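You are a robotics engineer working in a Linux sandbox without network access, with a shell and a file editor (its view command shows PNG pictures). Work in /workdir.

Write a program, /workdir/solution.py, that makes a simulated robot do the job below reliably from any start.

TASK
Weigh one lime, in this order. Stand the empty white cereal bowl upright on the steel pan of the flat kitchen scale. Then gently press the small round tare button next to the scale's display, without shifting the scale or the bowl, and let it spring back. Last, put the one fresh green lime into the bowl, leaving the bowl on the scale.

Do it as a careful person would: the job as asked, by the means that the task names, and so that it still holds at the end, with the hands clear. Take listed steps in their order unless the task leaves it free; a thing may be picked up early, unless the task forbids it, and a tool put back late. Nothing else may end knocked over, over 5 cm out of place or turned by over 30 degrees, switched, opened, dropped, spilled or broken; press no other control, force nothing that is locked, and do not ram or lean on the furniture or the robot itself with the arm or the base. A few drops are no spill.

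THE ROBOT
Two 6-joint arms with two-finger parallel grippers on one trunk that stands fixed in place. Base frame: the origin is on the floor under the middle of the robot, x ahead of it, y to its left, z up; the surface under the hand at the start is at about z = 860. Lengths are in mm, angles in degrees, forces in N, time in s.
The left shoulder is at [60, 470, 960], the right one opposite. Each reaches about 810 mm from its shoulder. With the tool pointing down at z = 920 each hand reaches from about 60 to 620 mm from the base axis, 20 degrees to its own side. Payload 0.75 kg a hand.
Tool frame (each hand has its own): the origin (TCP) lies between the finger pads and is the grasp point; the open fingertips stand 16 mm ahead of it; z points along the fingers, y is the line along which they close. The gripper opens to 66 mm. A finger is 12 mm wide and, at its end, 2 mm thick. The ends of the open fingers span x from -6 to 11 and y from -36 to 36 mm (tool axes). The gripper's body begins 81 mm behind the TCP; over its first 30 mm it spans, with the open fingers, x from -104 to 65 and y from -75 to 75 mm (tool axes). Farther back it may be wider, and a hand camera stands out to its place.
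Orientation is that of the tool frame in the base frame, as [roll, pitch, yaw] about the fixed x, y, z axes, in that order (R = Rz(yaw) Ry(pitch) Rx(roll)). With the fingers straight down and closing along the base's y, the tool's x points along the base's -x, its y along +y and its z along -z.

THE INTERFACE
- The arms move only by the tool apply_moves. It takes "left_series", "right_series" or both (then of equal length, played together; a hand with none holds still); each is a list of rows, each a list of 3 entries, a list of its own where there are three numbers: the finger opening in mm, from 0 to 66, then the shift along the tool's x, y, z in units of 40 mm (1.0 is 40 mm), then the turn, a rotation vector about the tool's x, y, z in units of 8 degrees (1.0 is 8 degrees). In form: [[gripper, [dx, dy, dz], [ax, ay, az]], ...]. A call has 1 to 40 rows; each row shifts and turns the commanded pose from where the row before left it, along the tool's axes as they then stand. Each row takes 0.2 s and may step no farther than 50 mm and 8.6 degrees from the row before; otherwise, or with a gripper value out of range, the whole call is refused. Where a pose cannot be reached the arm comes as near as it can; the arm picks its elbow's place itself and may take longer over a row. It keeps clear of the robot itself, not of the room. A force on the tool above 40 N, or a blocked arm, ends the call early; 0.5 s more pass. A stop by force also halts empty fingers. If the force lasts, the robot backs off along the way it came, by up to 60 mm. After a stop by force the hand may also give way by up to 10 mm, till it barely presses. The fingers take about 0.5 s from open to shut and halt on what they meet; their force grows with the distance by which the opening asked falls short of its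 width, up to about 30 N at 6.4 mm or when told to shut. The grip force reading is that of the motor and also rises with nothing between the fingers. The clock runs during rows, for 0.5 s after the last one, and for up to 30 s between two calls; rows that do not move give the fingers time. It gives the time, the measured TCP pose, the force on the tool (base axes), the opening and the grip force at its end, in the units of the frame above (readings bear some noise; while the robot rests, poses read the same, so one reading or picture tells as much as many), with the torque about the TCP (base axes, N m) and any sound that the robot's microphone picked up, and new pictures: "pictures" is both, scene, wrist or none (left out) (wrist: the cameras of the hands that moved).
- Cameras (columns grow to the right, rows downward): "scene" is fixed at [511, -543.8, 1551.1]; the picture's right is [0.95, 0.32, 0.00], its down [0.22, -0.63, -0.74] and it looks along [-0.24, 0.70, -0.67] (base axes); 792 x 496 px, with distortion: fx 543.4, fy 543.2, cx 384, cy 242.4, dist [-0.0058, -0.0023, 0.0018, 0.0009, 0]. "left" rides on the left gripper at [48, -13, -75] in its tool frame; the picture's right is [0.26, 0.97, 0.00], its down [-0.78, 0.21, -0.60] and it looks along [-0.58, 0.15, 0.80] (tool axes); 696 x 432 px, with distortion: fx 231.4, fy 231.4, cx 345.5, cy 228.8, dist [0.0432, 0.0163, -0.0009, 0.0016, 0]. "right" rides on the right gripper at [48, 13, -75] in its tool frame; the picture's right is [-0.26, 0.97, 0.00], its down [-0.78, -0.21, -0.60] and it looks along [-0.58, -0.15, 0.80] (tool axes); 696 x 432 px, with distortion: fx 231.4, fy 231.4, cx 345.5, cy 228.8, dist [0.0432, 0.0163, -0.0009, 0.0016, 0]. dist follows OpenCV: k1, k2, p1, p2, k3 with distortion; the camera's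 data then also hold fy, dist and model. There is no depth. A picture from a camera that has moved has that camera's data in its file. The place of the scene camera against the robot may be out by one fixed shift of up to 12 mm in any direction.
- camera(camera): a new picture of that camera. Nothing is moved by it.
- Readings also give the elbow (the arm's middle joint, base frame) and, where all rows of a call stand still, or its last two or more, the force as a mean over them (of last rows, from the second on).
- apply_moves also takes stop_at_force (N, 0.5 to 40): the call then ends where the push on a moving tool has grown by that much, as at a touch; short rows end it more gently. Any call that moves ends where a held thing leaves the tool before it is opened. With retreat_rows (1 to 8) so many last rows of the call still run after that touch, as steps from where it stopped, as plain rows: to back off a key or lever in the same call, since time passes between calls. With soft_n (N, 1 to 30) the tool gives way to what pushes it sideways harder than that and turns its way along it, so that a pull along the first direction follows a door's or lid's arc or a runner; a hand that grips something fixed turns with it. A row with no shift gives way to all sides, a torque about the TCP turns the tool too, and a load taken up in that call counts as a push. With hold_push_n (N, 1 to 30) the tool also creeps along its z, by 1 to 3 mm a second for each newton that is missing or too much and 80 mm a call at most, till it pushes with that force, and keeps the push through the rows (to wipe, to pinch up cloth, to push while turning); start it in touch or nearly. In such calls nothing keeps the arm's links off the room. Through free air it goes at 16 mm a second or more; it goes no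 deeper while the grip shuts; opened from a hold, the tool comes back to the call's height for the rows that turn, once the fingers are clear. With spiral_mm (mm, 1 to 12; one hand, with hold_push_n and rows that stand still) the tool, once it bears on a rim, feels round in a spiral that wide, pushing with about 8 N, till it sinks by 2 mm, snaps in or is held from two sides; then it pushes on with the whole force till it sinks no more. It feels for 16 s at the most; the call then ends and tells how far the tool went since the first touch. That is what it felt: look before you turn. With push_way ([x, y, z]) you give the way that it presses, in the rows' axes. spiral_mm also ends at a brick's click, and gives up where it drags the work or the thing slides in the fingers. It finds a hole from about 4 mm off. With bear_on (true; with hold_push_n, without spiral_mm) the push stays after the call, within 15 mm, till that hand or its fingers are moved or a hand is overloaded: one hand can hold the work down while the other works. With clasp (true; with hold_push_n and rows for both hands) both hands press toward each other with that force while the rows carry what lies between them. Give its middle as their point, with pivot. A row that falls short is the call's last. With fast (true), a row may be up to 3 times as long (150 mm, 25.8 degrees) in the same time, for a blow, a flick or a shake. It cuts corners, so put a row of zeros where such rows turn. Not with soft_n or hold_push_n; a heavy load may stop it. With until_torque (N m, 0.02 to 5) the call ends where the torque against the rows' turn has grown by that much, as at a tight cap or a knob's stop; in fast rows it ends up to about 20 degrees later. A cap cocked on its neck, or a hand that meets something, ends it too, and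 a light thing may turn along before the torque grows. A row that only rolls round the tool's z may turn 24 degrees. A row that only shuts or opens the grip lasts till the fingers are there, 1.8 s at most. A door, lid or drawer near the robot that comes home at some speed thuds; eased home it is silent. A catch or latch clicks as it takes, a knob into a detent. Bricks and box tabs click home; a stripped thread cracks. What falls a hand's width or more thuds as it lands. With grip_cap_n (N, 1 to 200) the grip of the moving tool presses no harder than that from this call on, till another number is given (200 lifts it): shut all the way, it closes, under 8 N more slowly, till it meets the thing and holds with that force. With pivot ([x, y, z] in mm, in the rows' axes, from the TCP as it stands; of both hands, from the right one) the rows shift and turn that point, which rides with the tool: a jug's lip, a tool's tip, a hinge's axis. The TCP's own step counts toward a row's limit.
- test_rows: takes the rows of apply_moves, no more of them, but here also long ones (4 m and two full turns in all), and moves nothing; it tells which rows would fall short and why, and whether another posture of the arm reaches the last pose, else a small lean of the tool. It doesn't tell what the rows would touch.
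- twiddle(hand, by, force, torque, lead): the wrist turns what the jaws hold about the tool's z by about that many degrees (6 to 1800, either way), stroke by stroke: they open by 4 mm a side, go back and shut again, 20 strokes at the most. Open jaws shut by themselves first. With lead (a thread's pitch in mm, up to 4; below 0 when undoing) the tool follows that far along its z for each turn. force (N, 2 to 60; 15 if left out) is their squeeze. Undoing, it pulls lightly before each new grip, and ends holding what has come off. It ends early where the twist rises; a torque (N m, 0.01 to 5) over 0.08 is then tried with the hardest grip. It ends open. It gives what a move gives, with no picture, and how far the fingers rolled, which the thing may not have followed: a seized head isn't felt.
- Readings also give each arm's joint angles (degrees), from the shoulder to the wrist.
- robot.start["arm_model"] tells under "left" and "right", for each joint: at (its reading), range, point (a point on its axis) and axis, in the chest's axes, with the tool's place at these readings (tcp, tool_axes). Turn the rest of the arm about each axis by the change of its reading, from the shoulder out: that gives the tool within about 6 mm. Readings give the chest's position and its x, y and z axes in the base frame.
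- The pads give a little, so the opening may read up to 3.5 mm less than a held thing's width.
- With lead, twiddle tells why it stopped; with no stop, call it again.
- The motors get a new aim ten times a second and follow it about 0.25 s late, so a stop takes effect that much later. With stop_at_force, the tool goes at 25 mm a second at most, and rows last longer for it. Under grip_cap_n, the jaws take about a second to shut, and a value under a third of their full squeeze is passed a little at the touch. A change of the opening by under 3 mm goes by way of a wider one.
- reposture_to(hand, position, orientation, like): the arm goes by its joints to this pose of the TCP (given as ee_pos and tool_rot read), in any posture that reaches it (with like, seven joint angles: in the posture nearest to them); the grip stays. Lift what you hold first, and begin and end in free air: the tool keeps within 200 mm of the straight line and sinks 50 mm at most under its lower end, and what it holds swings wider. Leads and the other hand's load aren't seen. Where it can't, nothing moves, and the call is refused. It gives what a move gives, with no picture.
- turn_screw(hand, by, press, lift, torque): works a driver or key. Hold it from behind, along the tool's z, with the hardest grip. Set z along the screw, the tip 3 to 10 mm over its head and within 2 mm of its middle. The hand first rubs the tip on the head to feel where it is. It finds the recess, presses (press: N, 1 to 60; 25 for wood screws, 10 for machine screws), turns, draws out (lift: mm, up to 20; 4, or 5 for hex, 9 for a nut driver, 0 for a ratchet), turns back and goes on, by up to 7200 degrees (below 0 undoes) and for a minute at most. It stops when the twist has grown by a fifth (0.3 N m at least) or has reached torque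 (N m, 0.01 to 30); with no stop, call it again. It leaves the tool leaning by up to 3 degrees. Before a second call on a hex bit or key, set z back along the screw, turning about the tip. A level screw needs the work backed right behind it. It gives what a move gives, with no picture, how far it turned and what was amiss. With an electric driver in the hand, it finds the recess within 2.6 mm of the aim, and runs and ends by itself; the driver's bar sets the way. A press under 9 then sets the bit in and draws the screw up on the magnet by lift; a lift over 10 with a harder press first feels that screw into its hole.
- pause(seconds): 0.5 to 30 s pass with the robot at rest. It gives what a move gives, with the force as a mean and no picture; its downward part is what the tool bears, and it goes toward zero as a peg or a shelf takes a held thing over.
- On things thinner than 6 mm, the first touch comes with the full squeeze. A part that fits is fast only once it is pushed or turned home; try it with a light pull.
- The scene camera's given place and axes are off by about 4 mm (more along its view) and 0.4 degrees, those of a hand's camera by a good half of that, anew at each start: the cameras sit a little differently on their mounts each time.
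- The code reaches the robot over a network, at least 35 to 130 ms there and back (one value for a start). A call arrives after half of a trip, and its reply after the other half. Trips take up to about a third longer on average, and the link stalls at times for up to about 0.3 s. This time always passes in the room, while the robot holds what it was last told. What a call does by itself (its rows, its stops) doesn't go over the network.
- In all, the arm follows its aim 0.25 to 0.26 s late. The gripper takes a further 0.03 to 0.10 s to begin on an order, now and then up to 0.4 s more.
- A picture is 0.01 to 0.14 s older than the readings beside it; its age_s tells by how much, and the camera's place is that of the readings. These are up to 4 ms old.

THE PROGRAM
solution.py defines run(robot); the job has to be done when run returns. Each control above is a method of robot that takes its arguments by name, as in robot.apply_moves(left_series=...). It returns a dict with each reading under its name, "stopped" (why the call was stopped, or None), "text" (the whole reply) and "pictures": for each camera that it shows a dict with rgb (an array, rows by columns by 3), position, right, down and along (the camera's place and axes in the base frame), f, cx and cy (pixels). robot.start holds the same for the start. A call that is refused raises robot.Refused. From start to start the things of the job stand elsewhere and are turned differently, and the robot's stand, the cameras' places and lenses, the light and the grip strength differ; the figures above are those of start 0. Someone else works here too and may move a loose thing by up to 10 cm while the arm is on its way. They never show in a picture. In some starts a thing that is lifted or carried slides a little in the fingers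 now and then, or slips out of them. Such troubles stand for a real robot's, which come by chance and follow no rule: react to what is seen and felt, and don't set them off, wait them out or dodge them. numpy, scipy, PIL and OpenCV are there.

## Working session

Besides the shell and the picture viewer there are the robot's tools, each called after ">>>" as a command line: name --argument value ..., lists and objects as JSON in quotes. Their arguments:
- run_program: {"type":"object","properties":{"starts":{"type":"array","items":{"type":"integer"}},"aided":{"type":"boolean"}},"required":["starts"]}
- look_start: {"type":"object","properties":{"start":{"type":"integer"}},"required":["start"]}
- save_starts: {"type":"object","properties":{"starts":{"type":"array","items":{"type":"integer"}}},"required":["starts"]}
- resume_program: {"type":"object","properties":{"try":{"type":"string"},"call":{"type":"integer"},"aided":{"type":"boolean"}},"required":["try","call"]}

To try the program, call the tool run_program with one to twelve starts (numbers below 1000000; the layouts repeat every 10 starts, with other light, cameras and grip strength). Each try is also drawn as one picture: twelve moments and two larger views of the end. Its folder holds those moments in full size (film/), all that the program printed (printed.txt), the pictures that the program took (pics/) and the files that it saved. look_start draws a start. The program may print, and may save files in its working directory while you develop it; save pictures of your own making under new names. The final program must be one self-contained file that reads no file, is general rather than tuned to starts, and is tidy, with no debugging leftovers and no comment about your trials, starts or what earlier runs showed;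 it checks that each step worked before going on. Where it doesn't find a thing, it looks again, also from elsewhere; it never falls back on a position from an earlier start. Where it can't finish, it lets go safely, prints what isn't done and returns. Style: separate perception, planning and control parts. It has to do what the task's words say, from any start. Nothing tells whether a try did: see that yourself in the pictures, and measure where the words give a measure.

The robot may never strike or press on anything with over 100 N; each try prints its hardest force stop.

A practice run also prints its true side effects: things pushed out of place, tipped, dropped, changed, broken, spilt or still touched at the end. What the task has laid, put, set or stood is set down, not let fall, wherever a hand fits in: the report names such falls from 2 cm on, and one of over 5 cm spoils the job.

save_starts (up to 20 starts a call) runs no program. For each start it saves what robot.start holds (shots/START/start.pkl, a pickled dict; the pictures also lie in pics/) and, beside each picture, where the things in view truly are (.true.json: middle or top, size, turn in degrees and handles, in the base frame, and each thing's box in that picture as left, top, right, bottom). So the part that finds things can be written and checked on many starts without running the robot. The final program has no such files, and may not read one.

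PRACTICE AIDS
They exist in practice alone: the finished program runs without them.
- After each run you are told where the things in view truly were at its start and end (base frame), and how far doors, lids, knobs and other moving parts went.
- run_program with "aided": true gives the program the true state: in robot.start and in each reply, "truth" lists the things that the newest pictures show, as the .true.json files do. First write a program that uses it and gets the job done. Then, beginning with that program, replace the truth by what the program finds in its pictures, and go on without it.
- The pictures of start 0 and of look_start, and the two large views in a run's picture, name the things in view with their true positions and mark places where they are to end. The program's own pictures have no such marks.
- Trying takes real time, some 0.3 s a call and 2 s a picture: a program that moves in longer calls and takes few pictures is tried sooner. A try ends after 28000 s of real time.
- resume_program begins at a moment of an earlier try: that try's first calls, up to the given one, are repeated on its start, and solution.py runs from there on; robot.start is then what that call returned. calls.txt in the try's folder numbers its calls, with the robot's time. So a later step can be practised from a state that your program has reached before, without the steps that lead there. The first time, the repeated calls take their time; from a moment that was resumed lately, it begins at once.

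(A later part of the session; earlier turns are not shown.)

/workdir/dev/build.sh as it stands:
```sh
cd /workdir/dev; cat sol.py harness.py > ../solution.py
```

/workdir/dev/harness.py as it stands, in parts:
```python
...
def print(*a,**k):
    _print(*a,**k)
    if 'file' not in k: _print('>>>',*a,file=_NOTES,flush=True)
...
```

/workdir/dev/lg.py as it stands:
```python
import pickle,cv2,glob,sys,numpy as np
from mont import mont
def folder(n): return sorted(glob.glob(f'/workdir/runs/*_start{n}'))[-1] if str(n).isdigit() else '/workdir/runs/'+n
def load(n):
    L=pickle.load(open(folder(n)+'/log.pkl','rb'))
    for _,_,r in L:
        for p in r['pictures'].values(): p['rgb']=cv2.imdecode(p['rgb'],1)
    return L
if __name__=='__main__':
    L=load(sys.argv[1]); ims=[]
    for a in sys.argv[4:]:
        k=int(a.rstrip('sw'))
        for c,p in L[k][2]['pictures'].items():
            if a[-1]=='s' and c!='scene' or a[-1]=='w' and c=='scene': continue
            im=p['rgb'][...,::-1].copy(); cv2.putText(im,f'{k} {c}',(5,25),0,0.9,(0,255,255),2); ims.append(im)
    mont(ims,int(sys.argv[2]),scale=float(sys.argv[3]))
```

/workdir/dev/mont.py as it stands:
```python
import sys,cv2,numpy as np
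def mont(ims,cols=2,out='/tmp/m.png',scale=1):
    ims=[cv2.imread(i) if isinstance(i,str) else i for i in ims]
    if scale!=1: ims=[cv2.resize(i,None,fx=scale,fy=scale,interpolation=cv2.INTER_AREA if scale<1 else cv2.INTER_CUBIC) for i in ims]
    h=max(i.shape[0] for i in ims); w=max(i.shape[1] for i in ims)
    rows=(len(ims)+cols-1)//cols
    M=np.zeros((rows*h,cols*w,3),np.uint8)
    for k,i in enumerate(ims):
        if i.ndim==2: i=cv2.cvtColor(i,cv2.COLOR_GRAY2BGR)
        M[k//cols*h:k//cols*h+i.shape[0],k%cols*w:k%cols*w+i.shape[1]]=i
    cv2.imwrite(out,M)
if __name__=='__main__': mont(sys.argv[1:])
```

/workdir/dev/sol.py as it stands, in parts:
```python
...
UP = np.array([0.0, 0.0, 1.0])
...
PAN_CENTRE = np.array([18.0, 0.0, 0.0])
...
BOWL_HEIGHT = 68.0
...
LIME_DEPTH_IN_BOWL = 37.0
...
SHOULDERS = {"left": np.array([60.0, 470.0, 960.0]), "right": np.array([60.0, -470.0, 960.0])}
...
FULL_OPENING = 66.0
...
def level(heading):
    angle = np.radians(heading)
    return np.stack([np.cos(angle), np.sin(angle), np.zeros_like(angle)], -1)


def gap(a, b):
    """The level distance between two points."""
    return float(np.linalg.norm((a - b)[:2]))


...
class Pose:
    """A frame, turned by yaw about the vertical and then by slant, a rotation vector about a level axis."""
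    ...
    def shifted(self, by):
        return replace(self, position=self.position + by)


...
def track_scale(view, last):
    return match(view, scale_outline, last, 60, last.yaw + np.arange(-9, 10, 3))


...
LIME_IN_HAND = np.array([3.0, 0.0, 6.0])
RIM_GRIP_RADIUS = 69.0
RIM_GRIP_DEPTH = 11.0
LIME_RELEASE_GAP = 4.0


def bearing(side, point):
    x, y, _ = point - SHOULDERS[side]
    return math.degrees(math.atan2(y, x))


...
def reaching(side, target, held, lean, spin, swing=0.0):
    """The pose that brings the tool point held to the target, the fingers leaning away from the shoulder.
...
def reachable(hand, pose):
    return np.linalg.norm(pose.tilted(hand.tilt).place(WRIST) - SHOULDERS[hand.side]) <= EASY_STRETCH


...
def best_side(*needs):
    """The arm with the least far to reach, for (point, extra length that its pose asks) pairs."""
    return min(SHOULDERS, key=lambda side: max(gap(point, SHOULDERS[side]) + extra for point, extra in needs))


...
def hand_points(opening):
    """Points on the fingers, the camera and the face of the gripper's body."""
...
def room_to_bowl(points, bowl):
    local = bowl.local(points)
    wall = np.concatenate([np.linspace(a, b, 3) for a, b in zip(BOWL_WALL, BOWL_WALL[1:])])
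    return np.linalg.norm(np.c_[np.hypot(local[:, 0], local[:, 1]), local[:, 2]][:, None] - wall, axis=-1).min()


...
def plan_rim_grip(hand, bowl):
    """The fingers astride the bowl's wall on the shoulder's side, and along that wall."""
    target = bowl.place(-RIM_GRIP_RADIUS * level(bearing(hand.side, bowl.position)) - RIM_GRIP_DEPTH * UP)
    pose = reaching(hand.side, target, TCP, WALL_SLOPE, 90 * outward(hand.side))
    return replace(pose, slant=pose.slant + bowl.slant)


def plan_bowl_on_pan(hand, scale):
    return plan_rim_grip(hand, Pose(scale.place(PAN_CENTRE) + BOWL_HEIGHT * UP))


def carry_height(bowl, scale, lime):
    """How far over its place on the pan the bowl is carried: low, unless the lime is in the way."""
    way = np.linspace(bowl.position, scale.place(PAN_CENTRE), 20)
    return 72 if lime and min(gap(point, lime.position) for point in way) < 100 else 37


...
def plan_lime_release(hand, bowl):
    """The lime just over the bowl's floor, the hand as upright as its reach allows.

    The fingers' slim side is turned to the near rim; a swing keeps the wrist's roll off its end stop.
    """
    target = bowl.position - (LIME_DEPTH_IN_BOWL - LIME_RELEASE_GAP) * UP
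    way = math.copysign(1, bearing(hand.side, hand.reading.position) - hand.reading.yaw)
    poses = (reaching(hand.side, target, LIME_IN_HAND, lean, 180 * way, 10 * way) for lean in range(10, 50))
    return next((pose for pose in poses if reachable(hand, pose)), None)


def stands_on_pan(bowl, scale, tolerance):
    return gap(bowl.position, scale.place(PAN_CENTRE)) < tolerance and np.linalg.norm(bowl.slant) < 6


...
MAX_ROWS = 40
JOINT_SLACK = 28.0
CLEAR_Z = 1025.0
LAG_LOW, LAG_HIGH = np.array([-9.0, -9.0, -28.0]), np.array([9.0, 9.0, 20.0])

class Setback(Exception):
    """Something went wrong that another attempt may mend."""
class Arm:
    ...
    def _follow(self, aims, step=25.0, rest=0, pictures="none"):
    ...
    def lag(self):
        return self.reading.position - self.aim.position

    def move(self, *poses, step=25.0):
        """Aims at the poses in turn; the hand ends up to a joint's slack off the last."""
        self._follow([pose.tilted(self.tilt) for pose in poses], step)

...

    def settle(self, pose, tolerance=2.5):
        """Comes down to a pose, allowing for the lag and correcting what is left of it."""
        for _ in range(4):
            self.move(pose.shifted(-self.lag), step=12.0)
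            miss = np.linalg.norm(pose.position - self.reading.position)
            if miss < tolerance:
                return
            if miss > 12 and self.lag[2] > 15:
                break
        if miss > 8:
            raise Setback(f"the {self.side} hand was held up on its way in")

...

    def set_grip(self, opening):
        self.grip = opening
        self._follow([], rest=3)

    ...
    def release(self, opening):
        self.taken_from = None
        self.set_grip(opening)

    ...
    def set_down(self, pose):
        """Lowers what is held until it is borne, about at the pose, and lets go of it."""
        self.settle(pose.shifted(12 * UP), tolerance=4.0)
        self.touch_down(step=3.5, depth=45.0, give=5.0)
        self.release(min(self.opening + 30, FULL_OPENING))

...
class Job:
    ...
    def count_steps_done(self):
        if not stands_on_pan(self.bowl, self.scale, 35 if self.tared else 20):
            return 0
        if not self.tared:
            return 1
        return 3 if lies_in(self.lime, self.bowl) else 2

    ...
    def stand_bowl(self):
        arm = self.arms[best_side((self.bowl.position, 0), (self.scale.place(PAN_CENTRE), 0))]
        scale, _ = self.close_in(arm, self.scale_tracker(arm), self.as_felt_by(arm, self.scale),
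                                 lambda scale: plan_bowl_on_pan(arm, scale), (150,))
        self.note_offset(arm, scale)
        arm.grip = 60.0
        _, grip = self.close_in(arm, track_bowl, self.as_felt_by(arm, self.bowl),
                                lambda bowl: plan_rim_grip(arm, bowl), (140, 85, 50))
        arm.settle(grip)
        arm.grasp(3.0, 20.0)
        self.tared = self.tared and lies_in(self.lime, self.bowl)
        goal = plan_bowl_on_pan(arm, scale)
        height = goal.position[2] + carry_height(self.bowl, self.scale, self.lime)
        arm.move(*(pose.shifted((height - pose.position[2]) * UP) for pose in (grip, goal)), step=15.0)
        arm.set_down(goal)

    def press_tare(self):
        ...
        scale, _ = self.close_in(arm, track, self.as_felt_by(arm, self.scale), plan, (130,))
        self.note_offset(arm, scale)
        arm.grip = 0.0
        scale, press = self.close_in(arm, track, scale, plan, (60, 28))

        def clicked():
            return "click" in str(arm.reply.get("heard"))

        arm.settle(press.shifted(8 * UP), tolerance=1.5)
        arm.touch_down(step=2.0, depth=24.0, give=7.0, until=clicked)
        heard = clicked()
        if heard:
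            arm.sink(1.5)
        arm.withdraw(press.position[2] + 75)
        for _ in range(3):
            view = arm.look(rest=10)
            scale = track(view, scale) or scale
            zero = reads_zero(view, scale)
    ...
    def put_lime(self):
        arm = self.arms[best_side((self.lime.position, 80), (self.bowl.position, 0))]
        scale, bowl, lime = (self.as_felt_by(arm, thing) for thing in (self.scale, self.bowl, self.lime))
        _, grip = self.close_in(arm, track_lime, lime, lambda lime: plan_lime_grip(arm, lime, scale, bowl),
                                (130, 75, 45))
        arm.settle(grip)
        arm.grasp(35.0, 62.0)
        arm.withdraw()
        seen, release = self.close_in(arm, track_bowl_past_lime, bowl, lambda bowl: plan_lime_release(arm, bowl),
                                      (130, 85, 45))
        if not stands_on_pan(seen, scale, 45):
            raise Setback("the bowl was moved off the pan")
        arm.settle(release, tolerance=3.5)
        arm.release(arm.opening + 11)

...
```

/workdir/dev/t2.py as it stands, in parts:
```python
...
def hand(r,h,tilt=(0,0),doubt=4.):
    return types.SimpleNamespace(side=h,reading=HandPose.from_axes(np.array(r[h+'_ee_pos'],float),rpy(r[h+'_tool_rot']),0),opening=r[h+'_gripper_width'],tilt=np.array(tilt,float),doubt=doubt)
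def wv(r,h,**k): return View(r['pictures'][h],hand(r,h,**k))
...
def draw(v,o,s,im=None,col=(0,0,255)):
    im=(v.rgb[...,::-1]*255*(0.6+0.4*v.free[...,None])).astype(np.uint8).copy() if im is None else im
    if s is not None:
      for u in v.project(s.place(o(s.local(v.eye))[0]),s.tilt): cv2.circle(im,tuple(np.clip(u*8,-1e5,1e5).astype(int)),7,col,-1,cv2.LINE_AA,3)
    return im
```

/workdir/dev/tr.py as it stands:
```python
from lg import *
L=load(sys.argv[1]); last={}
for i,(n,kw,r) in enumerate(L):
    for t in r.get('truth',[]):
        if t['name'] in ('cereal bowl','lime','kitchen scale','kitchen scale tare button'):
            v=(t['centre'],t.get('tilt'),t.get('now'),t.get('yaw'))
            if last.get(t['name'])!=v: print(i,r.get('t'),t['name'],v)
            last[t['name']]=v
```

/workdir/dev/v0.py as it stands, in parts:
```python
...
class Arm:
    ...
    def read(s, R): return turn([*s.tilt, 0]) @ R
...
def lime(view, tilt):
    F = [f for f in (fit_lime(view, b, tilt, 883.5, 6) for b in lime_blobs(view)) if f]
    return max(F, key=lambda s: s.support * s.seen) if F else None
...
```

```bash
cd /workdir/dev; cat > ed.py <<'EOF'
class Ed:
    def __init__(s,f='/workdir/dev/sol.py'): s.f=f; s.s=open(f).read()
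    def rep(s,a,b,n=1):
        assert s.s.count(a)==n,(a,s.s.count(a)); s.s=s.s.replace(a,b)
    def block(s,a,b,new):
        i=s.s.index(a); j=s.s.index(b,i+1); s.s=s.s[:i]+new+s.s[j:]
    def save(s): open(s.f,'w').write(s.s)
EOF
python3 - <<'EOF'
from ed import Ed
e=Ed()
e.rep("RIM_GRIP_RADIUS = 69.0","RIM_GRIP_RADIUS = 72.0")
e.rep("LIME_RELEASE_GAP = 4.0\n","RELEASE_OPENING = 54.0\n")
e.block("def plan_bowl_on_pan","def carry_height",'''def lime_side(lime, bowl_place):
    return best_side((lime.position, 80), (bowl_place, 0))


def plan_bowl_on_pan(hand, scale, lime):
    """The pan's middle, or a little short of it where the lime's arm would have far to reach."""
    place = scale.place(PAN_CENTRE) + BOWL_HEIGHT * UP
    if lime:
        side = lime_side(lime, place)
        place = place - np.clip(gap(place, SHOULDERS[side]) - 670, 0, 14) * level(bearing(side, place))
    return plan_rim_grip(hand, Pose(place))


''')
e.rep("< 100 else 37","< 100 else 34")
e.block("    target = bowl.position - (LIME_DEPTH_IN_BOWL - LIME_RELEASE_GAP)","def stands_on_pan",'''    points = hand_points(RELEASE_OPENING)
    way = math.copysign(1, bearing(hand.side, hand.reading.position) - hand.reading.yaw)
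    for over_floor in range(6, 16):
        target = bowl.position - (LIME_DEPTH_IN_BOWL - over_floor) * UP
        poses = (reaching(hand.side, target, LIME_IN_HAND, lean, 180 * way, 10 * way) for lean in range(18, 50))
        pose = next((pose for pose in poses if reachable(hand, pose)), None)
        if pose is None or room_to_bowl(pose.place(points), bowl) > 13:
            break
    return pose


''')
e.block("    def settle(self","    def set_grip",'''    def settle(self, pose, tolerance=2.5, allowed=8.0):
        """Comes down to a pose, allowing for the lag and correcting what is left of it.

        It never corrects upward, which would only take up the joints' slack.
        """
        for _ in range(4):
            miss = self.miss(pose)
            self.move(pose.shifted(self.aim.position + miss - pose.position), step=12.0)
            if self.lag[2] > FREE_LAG + 3:
                self._follow([self.aim.shifted((self.lag[2] - FREE_LAG / 2) * UP)])
                break
            if np.linalg.norm(self.miss(pose)) < tolerance:
                break
        if np.linalg.norm(self.miss(pose)) > allowed:
            raise Setback(f"the {self.side} hand was held up on its way in")

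    def miss(self, pose):
        return np.minimum(pose.position - self.reading.position, [np.inf, np.inf, 0])

    def sink(self, depth, over=None):
        """A short step down, steering toward the vertical through a pose."""
        steer = 0.5 * self.miss(over) * [1, 1, 0] if over else 0
        self._follow([self.aim.shifted(steer - depth * UP)], rest=1)

    def touch_down(self, over, step, depth, lag, until=lambda: False):
        """Sinks in steps until the hand is held up, which shows as so much lag."""
        for _ in range(math.ceil(depth / step)):
            self.sink(step, over)
            if until() or self.lag[2] > lag:
                return

''')
e.rep('''        self.settle(pose.shifted(12 * UP), tolerance=4.0)
        self.touch_down(step=3.5, depth=45.0, give=5.0)
''','''        self.settle(pose.shifted(14 * UP), tolerance=4.0, allowed=15.0)
        self.touch_down(pose, step=3.5, depth=55.0, lag=np.clip(self.lag[2], 1, FREE_LAG) + 4.5)
''')
e.rep("JOINT_SLACK = 28.0\n","JOINT_SLACK = 28.0\nFREE_LAG = 11.0\n")
e.rep("arm.touch_down(step=2.0, depth=24.0, give=7.0, until=clicked)","arm.touch_down(press, step=2.0, depth=30.0, lag=FREE_LAG + 5, until=clicked)")
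e.rep("arm.settle(press.shifted(8 * UP), tolerance=1.5)","arm.settle(press.shifted(8 * UP), tolerance=3.0)")
e.rep("35 if self.tared else 20","36 if self.tared else 26")
e.rep("plan_bowl_on_pan(arm, scale)","plan_bowl_on_pan(arm, scale, self.lime)",2)
e.rep("arm = self.arms[best_side((self.lime.position, 80), (self.bowl.position, 0))]","arm = self.arms[lime_side(self.lime, self.bowl.position)]")
e.rep('''        arm.settle(release, tolerance=3.5)
        arm.release(arm.opening + 11)''','''        arm.settle(release, tolerance=3.5, allowed=18.0)
        arm.release(min(max(RELEASE_OPENING, arm.opening + 9), FULL_OPENING))''')
e.save()
EOF
cat > nt.sh <<'EOF'
# compact notes of the latest run of a start
d=$(ls -d /workdir/runs/*_start$1 | tail -1)
awk '/^#/{printf "\n%s",$0;next} /^        lag/{sub(/ +/," ");sub(/ rot .* stretch/," st");sub(/ q .*/,"");printf "%s",$0;next} {printf "\n%s",$0}' $d/notes.txt | sed -E 's/ slant \[ ?-?0\. +-?0\.\]//; s/ tilt \[ ?-?0\. +-?0\.\]//; s/  +/ /g' | cut -c1-220
EOF
sh build.sh
```

```text
(no output)
```

>>> run_program --starts '[0,2,3,4,5,6]' --aided true

```text
start 0: the program ran to its end; ended at 116 s after 57 calls; force stops 0; side effects: none; picture: runs/006_start0/film.png
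truly, at the start (base frame, mm): cereal bowl middle [490.0, 230.0, 894.0], turned -90.0 degrees; kitchen scale pan top [548.0, 30.0, 878.0], turned -90.0 degrees; kitchen scale tare button middle [444.0, -25.0, 879.0], slid to -0.0 (shut 0.0, open 2.0); lime middle [423.0, -167.0, 883.0], turned -149.0 degrees; kitchen scale middle [530.0, 30.0, 869.0], turned -90.0 degrees; teaspoon middle [580.0, -110.0, 867.0], turned -5.0 degrees; mug middle [600.0, -220.0, 907.0], turned -130.0 degrees; measuring jug middle [610.0, 400.0, 932.0], turned -120.0 degrees
truly, at the end (base frame, mm): cereal bowl middle [542.0, 18.0, 912.0], turned -96.0 degrees; kitchen scale pan top [548.0, 30.0, 878.0], turned -90.0 degrees; kitchen scale tare button middle [444.0, -25.0, 879.0], slid to -0.0 (shut 0.0, open 2.0); lime middle [553.0, 31.0, 910.0], turned 44.0 degrees; mug middle [560.0, -340.0, 907.0], turned -160.0 degrees; measuring jug middle [610.0, 400.0, 932.0], turned -120.0 degrees; mug middle [600.0, -220.0, 907.0], turned -130.0 degrees
truly, parts that move: kitchen scale tare button slides from 0 (shut) to 2 (open) mm: -0 at the start, -0 to 2 on the way, -0 at the end; kettle switch turns from 0 (shut) to 14 (open) degrees: 0 at the start, 0 to 0 on the way, 0 at the end
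Done: the bowl is on the scale, tared, with the lime in it.

start 2: the program ran to its end; ended at 107 s after 55 calls; force stops 0; side effects: none; picture: runs/006_start2/film.png
truly, at the start (base frame, mm): cereal bowl middle [440.0, 180.0, 894.0], turned -90.0 degrees; kitchen scale pan top [498.0, -20.0, 878.0], turned -90.0 degrees; kitchen scale tare button middle [394.0, -75.0, 879.0], slid to -0.0 (shut 0.0, open 2.0); lime middle [406.0, -253.0, 883.0], turned -101.0 degrees; kitchen scale middle [480.0, -20.0, 869.0], turned -90.0 degrees; teaspoon middle [530.0, -160.0, 867.0], turned -5.0 degrees; mug middle [550.0, -270.0, 907.0], turned -130.0 degrees; measuring jug middle [560.0, 350.0, 932.0], turned -120.0 degrees; mug middle [510.0, -390.0, 907.0], turned -160.0 degrees
truly, at the end (base frame, mm): cereal bowl middle [505.0, -22.0, 912.0], turned -98.0 degrees; kitchen scale tare button middle [394.0, -75.0, 879.0], slid to -0.0 (shut 0.0, open 2.0); lime middle [510.0, -18.0, 909.0], turned 39.0 degrees; mug middle [510.0, -390.0, 907.0], turned -160.0 degrees; measuring jug middle [560.0, 350.0, 932.0], turned -120.0 degrees; mug middle [550.0, -270.0, 907.0], turned -130.0 degrees; teaspoon middle [530.0, -160.0, 867.0], turned -5.0 degrees; kitchen scale middle [480.0, -20.0, 869.0], turned -90.0 degrees
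truly, parts that move: kitchen scale tare button slides from 0 (shut) to 2 (open) mm: -0 at the start, -0 to 2 on the way, -0 at the end
Done: the bowl is on the scale, tared, with the lime in it.

start 3: the program ran to its end; ended at 107 s after 50 calls; force stops 0; side effects: none; picture: runs/006_start3/film.png
truly, at the start (base frame, mm): cereal bowl middle [490.0, 230.0, 894.0], turned -90.0 degrees; kitchen scale pan top [548.0, 30.0, 878.0], turned -90.0 degrees; kitchen scale tare button middle [444.0, -25.0, 879.0], slid to -0.0 (shut 0.0, open 2.0); lime middle [282.0, -59.0, 883.0], turned 122.0 degrees; kitchen scale middle [530.0, 30.0, 869.0], turned -90.0 degrees; teaspoon middle [580.0, -110.0, 867.0], turned -5.0 degrees; mug middle [600.0, -220.0, 907.0], turned -130.0 degrees; measuring jug middle [610.0, 400.0, 932.0], turned -120.0 degrees; mug middle [560.0, -340.0, 907.0], turned -160.0 degrees
truly, at the end (base frame, mm): cereal bowl middle [555.0, 34.0, 912.0], turned -101.0 degrees; kitchen scale tare button middle [444.0, -25.0, 879.0], slid to -0.0 (shut 0.0, open 2.0); lime middle [567.0, 23.0, 909.0], turned -65.0 degrees; mug middle [560.0, -340.0, 907.0], turned -160.0 degrees; measuring jug middle [610.0, 400.0, 932.0], turned -120.0 degrees; mug middle [600.0, -220.0, 907.0], turned -130.0 degrees
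truly, parts that move: kitchen scale tare button slides from 0 (shut) to 2 (open) mm: -0 at the start, -0 to 2 on the way, -0 at the end
Done: the bowl is on the scale, tared, with the lime in it.

start 4: the program ran to its end; ended at 105 s after 54 calls; force stops 0; side effects: none; picture: runs/006_start4/film.png
truly, at the start (base frame, mm): cereal bowl middle [440.0, 180.0, 894.0], turned -90.0 degrees; kitchen scale pan top [498.0, -20.0, 878.0], turned -90.0 degrees; kitchen scale tare button middle [394.0, -75.0, 879.0], slid to -0.0 (shut 0.0, open 2.0); lime middle [431.0, -272.0, 883.0], turned 146.0 degrees; kitchen scale middle [480.0, -20.0, 869.0], turned -90.0 degrees; teaspoon middle [530.0, -160.0, 867.0], turned -5.0 degrees; mug middle [550.0, -270.0, 907.0], turned -130.0 degrees; measuring jug middle [560.0, 350.0, 932.0], turned -120.0 degrees; mug middle [510.0, -390.0, 907.0], turned -160.0 degrees
truly, at the end (base frame, mm): cereal bowl middle [502.0, -23.0, 912.0], turned -100.0 degrees; kitchen scale pan top [498.0, -20.0, 878.0], turned -90.0 degrees; kitchen scale tare button middle [394.0, -75.0, 879.0], slid to -0.0 (shut 0.0, open 2.0); lime middle [509.0, -23.0, 909.0], turned -135.0 degrees; mug middle [510.0, -390.0, 907.0], turned -160.0 degrees; measuring jug middle [560.0, 350.0, 932.0], turned -120.0 degrees; mug middle [550.0, -270.0, 907.0], turned -130.0 degrees; teaspoon middle [530.0, -160.0, 867.0], turned -5.0 degrees; kitchen scale middle [480.0, -20.0, 869.0], turned -90.0 degrees
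truly, parts that move: kitchen scale tare button slides from 0 (shut) to 2 (open) mm: -0 at the start, -0 to 2 on the way, -0 at the end; kettle switch turns from 0 (shut) to 14 (open) degrees: 0 at the start, 0 to 0 on the way, 0 at the end
Done: the bowl is on the scale, tared, with the lime in it.

start 5: the program ran to its end; ended at 105 s after 51 calls; force stops 0; side effects: none; picture: runs/006_start5/film.png
truly, at the start (base frame, mm): cereal bowl middle [490.0, 180.0, 894.0], turned -90.0 degrees; kitchen scale pan top [548.0, -20.0, 878.0], turned -90.0 degrees; kitchen scale tare button middle [444.0, -75.0, 879.0], slid to -0.0 (shut 0.0, open 2.0); lime middle [340.0, -230.0, 883.0], turned -170.0 degrees; kitchen scale middle [530.0, -20.0, 869.0], turned -90.0 degrees; teaspoon middle [580.0, -160.0, 867.0], turned -5.0 degrees; mug middle [600.0, -270.0, 907.0], turned -130.0 degrees
truly, at the end (base frame, mm): cereal bowl middle [551.0, -21.0, 912.0], turned -97.0 degrees; kitchen scale tare button middle [444.0, -75.0, 879.0], slid to -0.0 (shut 0.0, open 2.0); lime middle [558.0, -7.0, 909.0], turned 48.0 degrees; mug middle [560.0, -390.0, 907.0], turned -160.0 degrees; measuring jug middle [610.0, 350.0, 932.0], turned -120.0 degrees; mug middle [600.0, -270.0, 907.0], turned -130.0 degrees; teaspoon middle [580.0, -160.0, 867.0], turned -5.0 degrees
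truly, parts that move: kitchen scale tare button slides from 0 (shut) to 2 (open) mm: -0 at the start, -0 to 1.3 on the way, -0 at the end
Done: the bowl is on the scale, tared, with the lime in it.

start 6: the program ran to its end; ended at 114 s after 55 calls; force stops 0; side effects: none; picture: runs/006_start6/film.png
truly, at the start (base frame, mm): cereal bowl middle [440.0, 180.0, 894.0], turned -90.0 degrees; kitchen scale pan top [498.0, -20.0, 878.0], turned -90.0 degrees; kitchen scale tare button middle [394.0, -75.0, 879.0], slid to -0.0 (shut 0.0, open 2.0); lime middle [381.0, -233.0, 883.0], turned -155.0 degrees; kitchen scale middle [480.0, -20.0, 869.0], turned -90.0 degrees; teaspoon middle [530.0, -160.0, 867.0], turned -5.0 degrees; mug middle [550.0, -270.0, 907.0], turned -130.0 degrees; mug middle [510.0, -390.0, 907.0], turned -160.0 degrees; measuring jug middle [560.0, 350.0, 932.0], turned -120.0 degrees
truly, at the end (base frame, mm): cereal bowl middle [502.0, -22.0, 912.0], turned -99.0 degrees; kitchen scale pan top [498.0, -20.0, 878.0], turned -90.0 degrees; kitchen scale tare button middle [394.0, -75.0, 879.0], slid to -0.0 (shut 0.0, open 2.0); lime middle [507.0, -14.0, 909.0], turned 59.0 degrees; mug middle [510.0, -390.0, 907.0], turned -160.0 degrees; measuring jug middle [560.0, 350.0, 932.0], turned -120.0 degrees; mug middle [550.0, -270.0, 907.0], turned -130.0 degrees; teaspoon middle [530.0, -160.0, 867.0], turned -5.0 degrees; kitchen scale middle [480.0, -20.0, 869.0], turned -90.0 degrees
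truly, parts that move: kitchen scale tare button slides from 0 (shut) to 2 (open) mm: -0 at the start, -0 to 2 on the way, -0 at the end; kettle lid turns from 0 (shut) to 82 (open) degrees: -0 at the start, -0 to -0 on the way, -0 at the end
Done: the bowl is on the scale, tared, with the lime in it.
```

```bash
cd /workdir/dev; cat > an.py <<'EOF'
import pickle,sys,glob,re,numpy as np
np.set_printoptions(suppress=True,precision=0,linewidth=200)
for d in sorted(glob.glob(f'/workdir/runs/{sys.argv[1]}_start*'),key=lambda s:int(s.split('start')[-1])):
    L=pickle.load(open(d+'/log.pkl','rb')); N=open(d+'/notes.txt').read()
    T={}; hist=[]
    for n,kw,r in L:
        T=dict(T); T.update({t['name']:t for t in r.get('truth',[])}); hist.append(T)
    o=[]; held={'left':0,'right':0}; F=0; placed=None; tilt=0
    for i,(n,kw,r) in enumerate(L):
        for h in held:
            if h+'_series' in kw:
                g=kw[h+'_series'][0][0]; w=r[h+'_gripper_width']; F=max(F,np.linalg.norm(r[h+'_ft_force']))
                if g==0 and w>3:
                    if not held[h]: o.append(f'{h[0]}grip{w:.0f}')
                    elif abs(w-held[h])>1.5: o.append(f'w{w:.0f}@{i}')
                    held[h]=w
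                elif held[h]:
                    nm='cereal bowl' if held[h]<25 else 'lime'; held[h]=0
                    if T:
                        o.append(f"{'LOST' if g==0 else 'fall'}{hist[i-1][nm]['centre'][2]-hist[min(i+2,len(L)-1)][nm]['centre'][2]:.0f}")
                        if nm!='lime': placed=i
                    elif g==0: o.append('LOST')
    if T and placed:
        P=np.array([h['cereal bowl']['centre'] for h in hist[placed:]]); s=np.array(hist[-1]['kitchen scale']['centre'])
        o.append(f"off{P[0,:2]-s[:2]-[18,0]} shift{np.linalg.norm(P-P[0],axis=1).max():.0f} tilt{max(h['cereal bowl']['tilt'] for h in hist[placed:])}")
    sup={k:min([float(x) for x in re.findall(k+r':.*sup ([\d.]+)',N)] or [0]) for k in ('track_scale','track_bowl','track_lime','find_lime','and_bowl')}
    print(d.split('/')[-1],' '.join(o),f'F{F:.0f}',' '.join(f'{v:.2f}' for v in sup.values()),'None:',re.findall(r'(\w+): None',N),re.findall(r'reads_zero: (\w+)',N),'lean',re.findall(r'release.*lean (\d+)',N)[-1:],re.findall(r'heard: (\w+)',N),re.findall(r'>>> (Set.*|Not.*)',N))
EOF
python3 an.py 006; sh nt.sh 5 | sed -n '32,48p'
```

```text
006_start0 lgrip11 fall2 rgrip43 fall5 off[ 1. -3.] shift11 tilt3 F36 0.85 0.91 0.92 0.98 0.84 None: [] ['True'] lean ['41'] ['click'] []
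006_start2 lgrip10 fall1 rgrip42 fall4 off[ 7. -2.] shift0 tilt0 F28 0.92 0.84 0.98 0.87 0.95 None: ['reads_zero'] ['None', 'True'] lean ['18'] ['click'] []
006_start3 lgrip12 fall1 lgrip43 fall9 off[7. 4.] shift0 tilt0 F35 0.91 0.82 0.93 0.78 0.93 None: [] ['True'] lean ['26'] ['click'] []
006_start4 lgrip10 fall1 rgrip43 fall1 off[ 4. -3.] shift0 tilt0 F34 0.94 0.89 0.97 0.80 0.95 None: ['reads_zero', 'reads_zero', 'reads_zero'] ['None', 'None', 'None'] lean ['18'] ['click'] []
006_start5 lgrip10 fall1 rgrip41 fall8 off[ 3. -1.] shift0 tilt0 F35 0.94 0.88 0.93 0.93 0.93 None: [] ['True'] lean ['28'] ['click'] []
006_start6 lgrip11 fall0 rgrip43 fall6 off[ 4. -2.] shift0 tilt0 F29 0.88 0.84 0.95 0.97 0.91 None: ['reads_zero', 'reads_zero'] ['None', 'None', 'True'] lean ['18'] ['click'] []
 find_scale_and_bowl: [533.1 -12.7 886.1] yaw 0.1 sup 0.98 seen 0.83 (1.0s)
 find_scale_and_bowl: [554.4 -14.6 954.1] yaw 0.0 sup 0.94 seen 1.00 (1.0s)
 find_lime: [ 342.9 -221.8 891.9] yaw 2.0 sup 0.95 seen 1.00 (0.2s)
#23 t47.7 r n14 [412.6, -104.4, 1029.1] F[-11.7, -13.3, -5.4] w66.3/0.0 ['right'] lag [-1.8 -2.5 1.6] st 504
 track_scale: [529.7 -12.3 878.8] yaw 2.1 tilt [-1.2 -0.9] sup 0.94 seen 0.64 (0.4s)
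#24 t50.1 r n6 [432.8, -84.9, 964.1] F[2.5, 0.9, 7.1] w0.0/24.6 ['right'] lag [1.7 0.7 8.8] st 495
 track_scale: [528. -11.7 876.6] yaw 2.2 tilt [-1.1 -1.4] sup 0.98 seen 0.66 (0.4s)
#25 t51.9 r n4 [438.8, -75.9, 928.4] F[5.2, 4.5, 5.7] w0.0/24.7 ['right'] lag [0.9 0.7 5. ] st 493
 track_scale: [527.3 -11.4 876.2] yaw 2.2 tilt [-1. -1.7] sup 1.00 seen 0.52 (0.4s)
#26 t53.6 r n3 [442.7, -71.4, 903.9] F[-4.2, -6.5, 2.2] w0.0/24.6 lag [-0.9 -2.1 3.9] st 494
#27 t54.4 r n1 [444.3, -69.7, 902.1] F[-13.6, -15.4, -1.9] w0.0/24.5 lag [-1.1 -3.1 2.1] st 497
#28 t55.4 r n2 [444.1, -69.1, 901.0] F[-11.8, -13.9, -0.3] w0.0/24.2 lag [-1.4 -3.1 3. ] st 497
#29 t56.4 r n2 [444.1, -68.3, 900.0] F[-7.8, -9.8, 2.0] w0.0/24.6 lag [-1.6 -2.5 4. ] st 497
#30 t57.4 r n2 [444.5, -67.9, 898.5] F[-12.4, -13.7, 2.2] w0.0/24.3 ['heard: click'] lag [-1.4 -1.9 4.5] st 497
#31 t58.4 r n2 [444.9, -67.4, 898.2] F[-8.1, -9.3, 3.5] w0.0/24.6 lag [-1. -1.4 5.7] st 496
#32 t60.2 r n6 [432.3, -79.5, 955.0] F[4.4, 4.8, -6.4] w0.0/24.5 lag [ 0.5 -1.1 -17. ] st 504
#33 t62.8 r n10 [432.2, -79.2, 956.1] F[5.8, 4.1, -5.2] w0.0/24.1 ['right'] lag [ 0.4 -0.8 -15.9] st 504
```

```bash
cd /workdir/dev; sh nt.sh 0 | tail -24;  python3 tr.py 0 | tail -22; sh nt.sh 4 | grep -A1 -B2 reads_zero; cat > t5.py <<'EOF'
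from t2 import *; from lg import load,mont; import re,glob
ims=[]
for n in (4,2,6,5):
    L=load(n); N=open(sorted(glob.glob(f'../runs/*_start{n}'))[-1]+'/notes.txt').read()
    k=int(re.findall(r'#(\d+) ',N[:N.index('reads_zero')])[-1]); r=L[k][2]
    m=re.findall(r'track_scale: \[(.*?)\] yaw (\S+) .* tilt \[(.*?)\]',N[:N.index('reads_zero')])[-1]
    v=wv(r,'right',tilt=np.array(m[2].split(),float),doubt=1.2); s=track_scale(v,Pose(np.array(m[0].split(),float),float(m[1])))
    ims.append(draw(v,scale_outline,s))
mont(ims,2)
EOF
python3 t5.py
```

```text
#46 t88.5 r n5 [421.4, -171.5, 886.1] F[-0.6, -0.6, 4.2] w65.6/0.1 lag [-0.6 2.6 6.2] st 464
#47 t90.4 r n3 [421.8, -172.0, 885.6] F[-2.5, -2.1, 6.1] w43.1/29.7 lag [-0.2 2.1 5.7] st 464
#48 t92.8 r n9 [410.0, -177.2, 1009.1] F[-0.5, -2.1, -9.6] w43.1/29.7 lag [ 0.8 -1.2 -15.9] st 511
 plan_lime_release: [544. 21.1 926.7] yaw -124.5 lean 40
#49 t98.5 r n25 [494.6, -51.0, 1026.6] F[-16.5, -15.7, -6.3] w43.1/29.9 ['right'] lag [-2. -3.2 0.3] st 539
 track_bowl: [548.2 29. 941.3] yaw 0.0 tilt [-4.5 0.1] sup 1.00 seen 0.68 (0.2s)
 plan_lime_release: [544.7 23.9 922. ] yaw -124.4 lean 40
#50 t100.5 r n5 [512.2, -24.6, 987.0] F[-17.7, -17.6, -4.0] w43.1/29.3 ['right'] lag [-1.7 -3.4 -0.1] st 554
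 track_bowl: [549.1 28.2 940.7] yaw -0.0 tilt [-4.4 0.2] sup 1.00 seen 0.48 (0.2s)
 plan_lime_release: [545.6 23.1 921.3] yaw -124.5 lean 40
#51 t102.3 r n4 [527.0, -4.3, 955.4] F[-19.7, -19.5, -3.1] w43.1/29.9 ['right'] lag [-2.2 -3.6 -0.4] st 568
 track_bowl: [551.3 28.4 940.1] yaw 0.0 tilt [-4.5 0.8] sup 0.96 seen 0.46 (0.2s)
 plan_lime_release: [547.8 23.3 920.7] yaw -124.6 lean 41
#52 t104.3 r n5 [550.1, 25.7, 921.9] F[-25.0, -25.6, -4.0] w43.1/29.4 lag [ 0.1 -1.2 0.8] st 592
#53 t105.3 r n1 [549.3, 24.8, 913.1] F[19.4, 18.6, 4.4] w43.1/29.8 lag [ 1.6 0.3 -6.7] st 588
#54 t107.0 r n3 [548.5, 24.8, 912.1] F[17.2, 16.7, 3.9] w52.5/0.0 lag [ 0.8 0.3 -7.7] st 588
#55 t109.2 r n7 [531.3, 5.5, 1001.5] F[12.3, 13.2, -1.6] w53.1/0.1 lag [ 0.5 3.4 -23.5] st 593
#56 t116.2 r n32 [268.2, -318.5, 1118.1] F[10.2, 7.9, 8.3] w65.5/0.0 lag [ 3.2 1.5 -1.9] st 447
#57 tNone {'camera': 'scene'} ['scene'] 
 track_scale: [526.8 33.8 886.3] yaw -0.4 sup 1.00 seen 0.86 (0.3s)
 find_scale_and_bowl: [526.8 33.8 886.3] yaw -0.4 sup 1.00 seen 0.86 (1.0s)
 find_scale_and_bowl: [539.4 24.2 954.3] yaw 0.0 sup 0.99 seen 1.00 (1.0s)
 find_lime: [550.9 36. 917.4] yaw 39.8 sup 1.00 seen 1.00 (0.2s)
>>> Done: the bowl is on the scale, tared, with the lime in it.
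17 38.3 cereal bowl ([548.0, 29.0, 925.0], 3, None, -98.0)
18 39.2 cereal bowl ([547.0, 29.0, 921.0], 3, None, -98.0)
19 40.2 cereal bowl ([547.0, 30.0, 918.0], 3, None, -98.0)
20 41.2 cereal bowl ([546.0, 30.0, 915.0], 3, None, -98.0)
21 42.2 cereal bowl ([547.0, 29.0, 914.0], 3, None, -98.0)
22 43.2 cereal bowl ([548.0, 28.0, 914.0], 3, None, -98.0)
23 44.2 cereal bowl ([548.0, 28.0, 914.0], 4, None, -98.0)
24 45.6 cereal bowl ([549.0, 27.0, 912.0], 0, None, -98.0)
36 66.5 kitchen scale tare button ([444.0, -25.0, 877.0], None, 2.0, None)
38 69.3 kitchen scale tare button ([444.0, -25.0, 879.0], None, -0.0, None)
47 90.4 lime ([422.0, -165.0, 883.0], 0, None, -149.0)
48 92.8 lime ([410.0, -170.0, 1006.0], 3, None, -148.0)
49 98.5 lime ([494.0, -49.0, 1029.0], 48, None, 57.0)
50 100.5 lime ([512.0, -23.0, 989.0], 48, None, 57.0)
51 102.3 lime ([527.0, -3.0, 958.0], 48, None, 57.0)
52 104.3 lime ([550.0, 27.0, 924.0], 49, None, 57.0)
53 105.3 cereal bowl ([548.0, 25.0, 914.0], 3, None, -98.0)
53 105.3 lime ([549.0, 26.0, 915.0], 48, None, 56.0)
54 107.0 cereal bowl ([542.0, 18.0, 912.0], 0, None, -97.0)
54 107.0 lime ([554.0, 32.0, 910.0], 3, None, 43.0)
55 109.2 cereal bowl ([542.0, 18.0, 912.0], 0, None, -96.0)
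55 109.2 lime ([553.0, 31.0, 910.0], 3, None, 44.0)
#35 t62.5 r n10 [381.3, -94.3, 957.3] F[1.5, 2.3, -8.7] w0.2/20.4 ['right'] lag [ -0.2 -1.4 -15.6] st 468
 track_scale: [484.2 -25.1 876.4] yaw -1.4 tilt [-1.2 -0.2] sup 0.95 seen 0.54 (0.3s)
 reads_zero: None
#36 t65.3 r n10 [381.1, -93.9, 958.6] F[2.6, 3.3, -5.8] w0.2/20.2 ['right'] lag [ -0.4 -1. -14.3] st 468
 track_scale: [484.1 -25. 876.4] yaw -1.3 tilt [-1.2 -0.3] sup 0.95 seen 0.55 (0.3s)
 reads_zero: None
#37 t68.3 r n10 [381.4, -93.5, 959.9] F[3.9, 4.1, -5.4] w0.2/20.5 ['right'] lag [ -0.1 -0.6 -13. ] st 468
 track_scale: [484.3 -24.8 876.4] yaw -1.3 tilt [-1.2 -0.2] sup 0.95 seen 0.57 (0.3s)
 reads_zero: None
#38 t70.0 r n4 [376.4, -99.5, 1008.3] F[0.9, 0.2, -8.3] w0.2/20.8 lag [ 0.9 -0.1 -16.7] st 485
```

View /tmp/m.png

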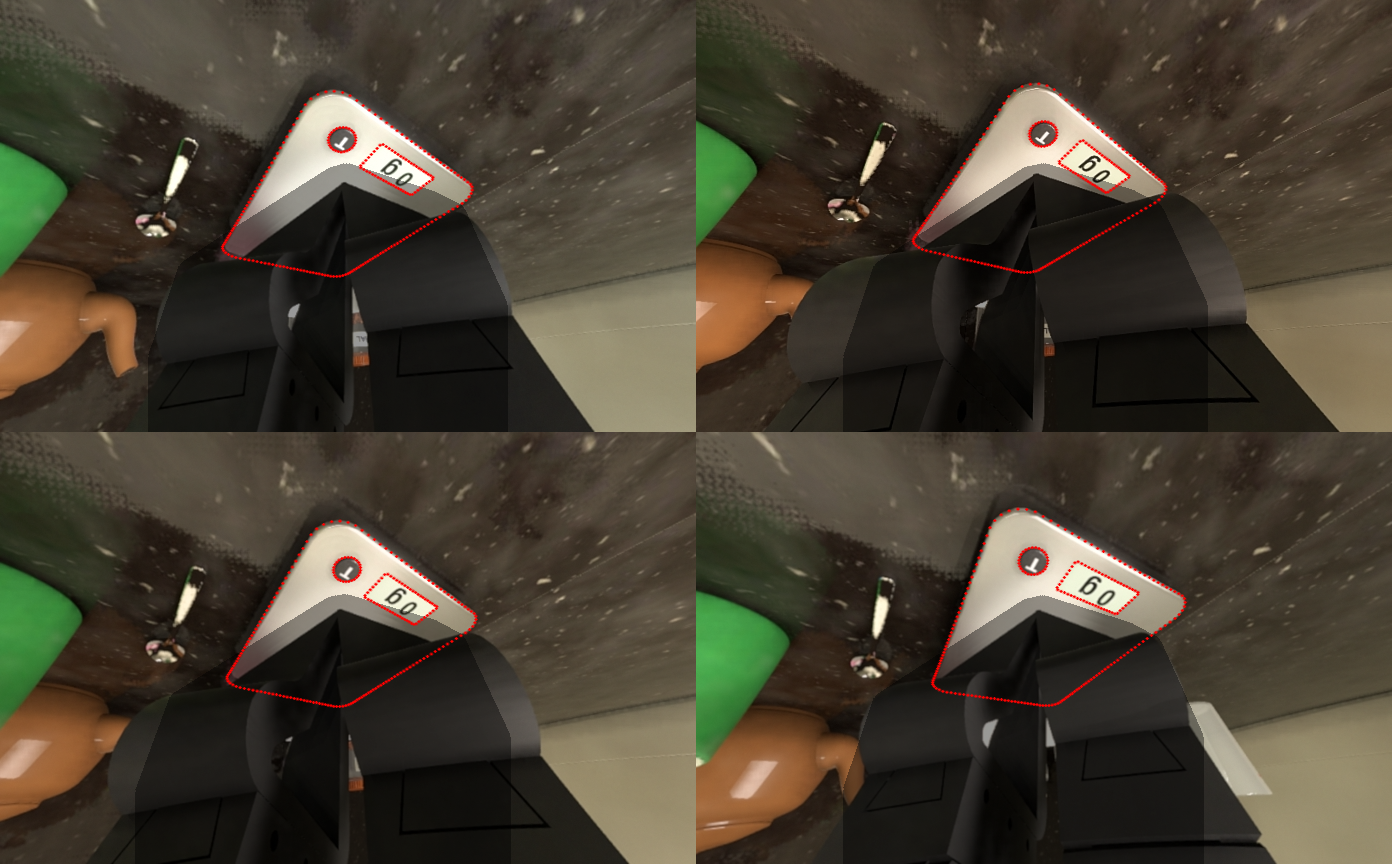

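```bash
cd /workdir/dev; sh nt.sh 0 | head -36;  python3 tr.py 0 | head -12; for n in 2 3 4 5 6; do echo; sh nt.sh $n | grep -E "track_scale" | head -1; python3 tr.py $n | grep bowl | head -4;  sh nt.sh $n | grep -E "track_bowl" | head -3 | tail -1; done; python3 lg.py 0 2 1.0 $(sh nt.sh 0 | grep -E "^#.*'left'" | sed -E 's/#([0-9]+) .*/\1w/' | tail -2)
```

```text
#1 t3.3 l n13 [267.3, 317.4, 1118.8] F[8.8, -7.8, 5.6] w66.0/0.1 lag [ 2.3 -2.6 -1.2] st 441
#2 t6.5 r n13 [265.5, -317.9, 1118.6] F[8.9, 8.7, 8.8] w65.9/0.1 lag [ 0.5 2.1 -1.4] st 441
#3 tNone {'camera': 'scene'} ['scene'] 
 find_scale_and_bowl: [526.7 35.8 885.5] yaw 0.0 sup 1.00 seen 1.00 (3.2s)
 find_scale_and_bowl: [487.8 238.2 935.5] yaw -0.0 sup 0.84 seen 1.00 (3.2s)
 find_lime: [ 419.2 -162.8 891.6] yaw 11.8 sup 0.98 seen 1.00 (0.2s)
#4 t13.7 l n14 [443.5, 114.1, 1084.2] F[-13.3, 12.0, -7.9] w66.0/0.1 ['left'] lag [-1.5 4.1 0.7] st 554
 track_scale: [535.2 39.4 879.2] yaw 2.6 tilt [-1.4 1.7] sup 1.00 seen 0.91 (0.4s)
#5 t16.7 l n10 [389.5, 295.1, 1044.9] F[11.5, -7.3, 5.2] w59.9/0.1 ['left'] lag [-0.6 -2.3 -4.9] st 415
 track_bowl: [492.5 239.6 931.3] yaw 0.0 tilt [-1.3 1.4] sup 0.91 seen 0.87 (0.2s)
#6 t18.6 l n5 [403.2, 286.1, 1006.0] F[2.1, 0.6, 6.9] w59.9/0.0 ['left'] lag [-0.1 -1. 5.8] st 395
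 track_bowl: [492.4 239.2 930.4] yaw -0.0 tilt [-1.4 1.3] sup 0.96 seen 0.83 (0.2s)
#7 t20.4 l n4 [414.9, 280.5, 971.4] F[1.4, -1.1, 5.7] w59.9/0.0 ['left'] lag [ 1.1 -0.7 5. ] st 387
 track_bowl: [482.6 290.7 929.8] yaw -0.0 tilt [-1.3 1.4] sup 1.00 seen 0.53 (0.2s)
#8 t22.1 l n4 [403.9, 285.3, 1015.0] F[0.6, -1.5, -8.1] w59.9/0.1 lag [ -0.8 -1.8 -10. ] st 411
#9 t23.7 l n5 [374.8, 335.7, 1047.1] F[10.9, -6.5, 2.9] w59.9/0.1 ['left'] lag [ 2.6 -1.8 -3.3] st 391
 track_bowl: [484. 291.7 931.4] yaw -0.0 tilt [-1.4 1.2] sup 0.96 seen 0.88 (0.2s)
#10 t25.5 l n5 [390.0, 331.0, 1005.4] F[-0.1, -1.4, 7.1] w59.9/0.0 ['left'] lag [-0.8 0.1 5.1] st 371
 track_bowl: [484.4 292.1 930.4] yaw -0.0 tilt [-1.6 1.2] sup 0.96 seen 0.83 (0.2s)
#11 t27.2 l n4 [401.6, 326.9, 971.2] F[0.9, 0.1, 5.9] w59.9/0.0 ['left'] lag [-0.6 0.3 4.8] st 361
 track_bowl: [484.5 291.9 929.9] yaw -0.0 tilt [-1.8 1.1] sup 0.97 seen 0.78 (0.2s)
#12 t29.1 l n5 [418.8, 318.5, 920.2] F[1.9, -0.7, 6.8] w59.9/0.1 lag [ 0. -1. 6.1] st 352
#13 t30.7 l n3 [417.7, 318.4, 917.3] F[-2.8, -0.2, 1.7] w10.6/29.8 lag [-1.1 -1.1 3.2] st 352
#14 t35.5 l n21 [489.3, 80.5, 965.0] F[-16.6, 15.9, -7.3] w10.6/30.1 lag [-0.9 1.9 -5.2] st 549
#15 t36.5 l n2 [491.7, 78.2, 955.8] F[2.7, -1.7, 4.0] w10.6/30.1 lag [0.7 1.4 0.3] st 545
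#16 t37.2 l n1 [490.7, 78.3, 949.8] F[2.5, -1.5, 3.7] w10.6/29.6 lag [ 1.2 1.1 -0.1] st 542
#17 t38.3 l n2 [490.8, 78.5, 946.0] F[2.8, -2.8, 3.3] w10.6/30.4 lag [ 1.5 1.2 -0.4] st 541
#18 t39.2 l n2 [489.8, 78.5, 941.6] F[3.3, -1.2, 3.1] w10.6/29.6 lag [ 0.9 1.1 -1.3] st 539
#19 t40.2 l n2 [489.8, 78.5, 939.2] F[1.4, -1.5, 2.5] w10.6/30.5 lag [ 0.7 1. -0.2] st 538
#20 t41.2 l n2 [489.5, 78.7, 935.7] F[2.9, -2.4, 3.5] w10.6/30.3 lag [ 0.2 1.2 -0.2] st 537
#21 t42.2 l n2 [489.9, 78.2, 934.2] F[1.7, -1.4, 6.5] w10.6/30.2 lag [0.2 0.7 1.8] st 537
#22 t43.2 l n2 [490.6, 77.5, 934.0] F[3.3, -1.9, 7.5] w10.6/30.2 lag [ 0.8 -0.2 5.1] st 535
#23 t44.2 l n2 [490.7, 76.8, 932.8] F[7.6, -7.3, 12.2] w10.5/30.1 lag [ 1.1 -1.5 7.4] st 534
#24 t45.6 l n3 [490.0, 76.8, 929.7] F[0.2, -0.3, 4.7] w40.3/0.2 lag [ 0.4 -1.5 4.3] st 534
#25 t47.6 l n7 [471.6, 95.6, 1002.6] F[0.1, -0.5, -8.5] w40.3/0.0 lag [ -0.5 -2. -22.4] st 547
0 0.0 cereal bowl ([490.0, 230.0, 894.0], 0, None, -90.0)
0 0.0 kitchen scale tare button ([444.0, -25.0, 879.0], None, -0.0, None)
0 0.0 lime ([423.0, -167.0, 883.0], 0, None, -149.0)
0 0.0 kitchen scale ([530.0, 30.0, 869.0], 0, None, -90.0)
7 20.4 cereal bowl ([483.0, 282.0, 894.0], 0, None, -88.0)
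13 30.7 cereal bowl ([487.0, 290.0, 896.0], 3, None, -80.0)
14 35.5 cereal bowl ([546.0, 32.0, 944.0], 2, None, -98.0)
15 36.5 cereal bowl ([549.0, 30.0, 935.0], 3, None, -98.0)
16 37.2 cereal bowl ([548.0, 29.0, 929.0], 3, None, -98.0)
17 38.3 cereal bowl ([548.0, 29.0, 925.0], 3, None, -98.0)
18 39.2 cereal bowl ([547.0, 29.0, 921.0], 3, None, -98.0)
19 40.2 cereal bowl ([547.0, 30.0, 918.0], 3, None, -98.0)

 track_scale: [481.9 -23.9 878.3] yaw -0.1 tilt [-0.8 -0.9] sup 0.98 seen 0.93 (0.3s)
0 0.0 cereal bowl ([440.0, 180.0, 894.0], 0, None, -90.0)
9 23.7 cereal bowl ([444.0, 181.0, 895.0], 2, None, -87.0)
10 27.9 cereal bowl ([503.0, -14.0, 942.0], 0, None, -98.0)
11 28.9 cereal bowl ([504.0, -21.0, 931.0], 1, None, -98.0)
 track_bowl: [440.9 177.8 928.9] yaw -0.0 tilt [-0.5 -1.1] sup 0.89 seen 0.80 (0.2s)

 track_scale: [531.8 29.5 877.1] yaw 2.1 tilt [ 0.1 -1.7] sup 0.94 seen 0.91 (0.3s)
0 0.0 cereal bowl ([490.0, 230.0, 894.0], 0, None, -90.0)
9 23.9 cereal bowl ([491.0, 231.0, 895.0], 1, None, -88.0)
10 28.1 cereal bowl ([552.0, 41.0, 941.0], 2, None, -101.0)
11 29.1 cereal bowl ([554.0, 34.0, 931.0], 1, None, -101.0)
 track_bowl: [488.4 228.9 928.7] yaw -0.0 tilt [ 0.7 -1.7] sup 0.86 seen 0.79 (0.2s)

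 track_scale: [477.8 -24.3 879.9] yaw 0.2 tilt [-3.3 1.1] sup 0.98 seen 0.99 (0.3s)
0 0.0 cereal bowl ([440.0, 180.0, 894.0], 0, None, -90.0)
9 23.2 cereal bowl ([443.0, 178.0, 894.0], 0, None, -90.0)
10 27.4 cereal bowl ([499.0, -16.0, 939.0], 1, None, -99.0)
11 28.4 cereal bowl ([502.0, -22.0, 925.0], 1, None, -99.0)
 track_bowl: [441.3 176.7 932.2] yaw -0.0 tilt [-2.4 1. ] sup 0.90 seen 0.80 (0.2s)

 track_scale: [528.6 -20.2 880.1] yaw -0.7 tilt [-3.7 2.6] sup 0.96 seen 0.97 (0.4s)
0 0.0 cereal bowl ([490.0, 180.0, 894.0], 0, None, -90.0)
9 23.9 cereal bowl ([496.0, 178.0, 894.0], 1, None, -88.0)
10 28.1 cereal bowl ([551.0, -14.0, 940.0], 0, None, -96.0)
11 29.1 cereal bowl ([550.0, -22.0, 931.0], 0, None, -97.0)
 track_bowl: [493.9 180.1 932.9] yaw -0.0 tilt [-3.3 2.6] sup 0.92 seen 0.80 (0.2s)

 track_scale: [478.1 -21.2 873.7] yaw -2.9 tilt [1.9 0.6] sup 0.98 seen 0.89 (0.3s)
0 0.0 cereal bowl ([440.0, 180.0, 894.0], 0, None, -90.0)
10 25.4 cereal bowl ([444.0, 178.0, 894.0], 0, None, -90.0)
11 29.7 cereal bowl ([500.0, -16.0, 941.0], 1, None, -99.0)
12 30.7 cereal bowl ([503.0, -22.0, 930.0], 1, None, -99.0)
 track_bowl: [440.3 174.7 925.7] yaw 0.0 tilt [3. 1.5] sup 0.92 seen 0.78 (0.2s)
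```

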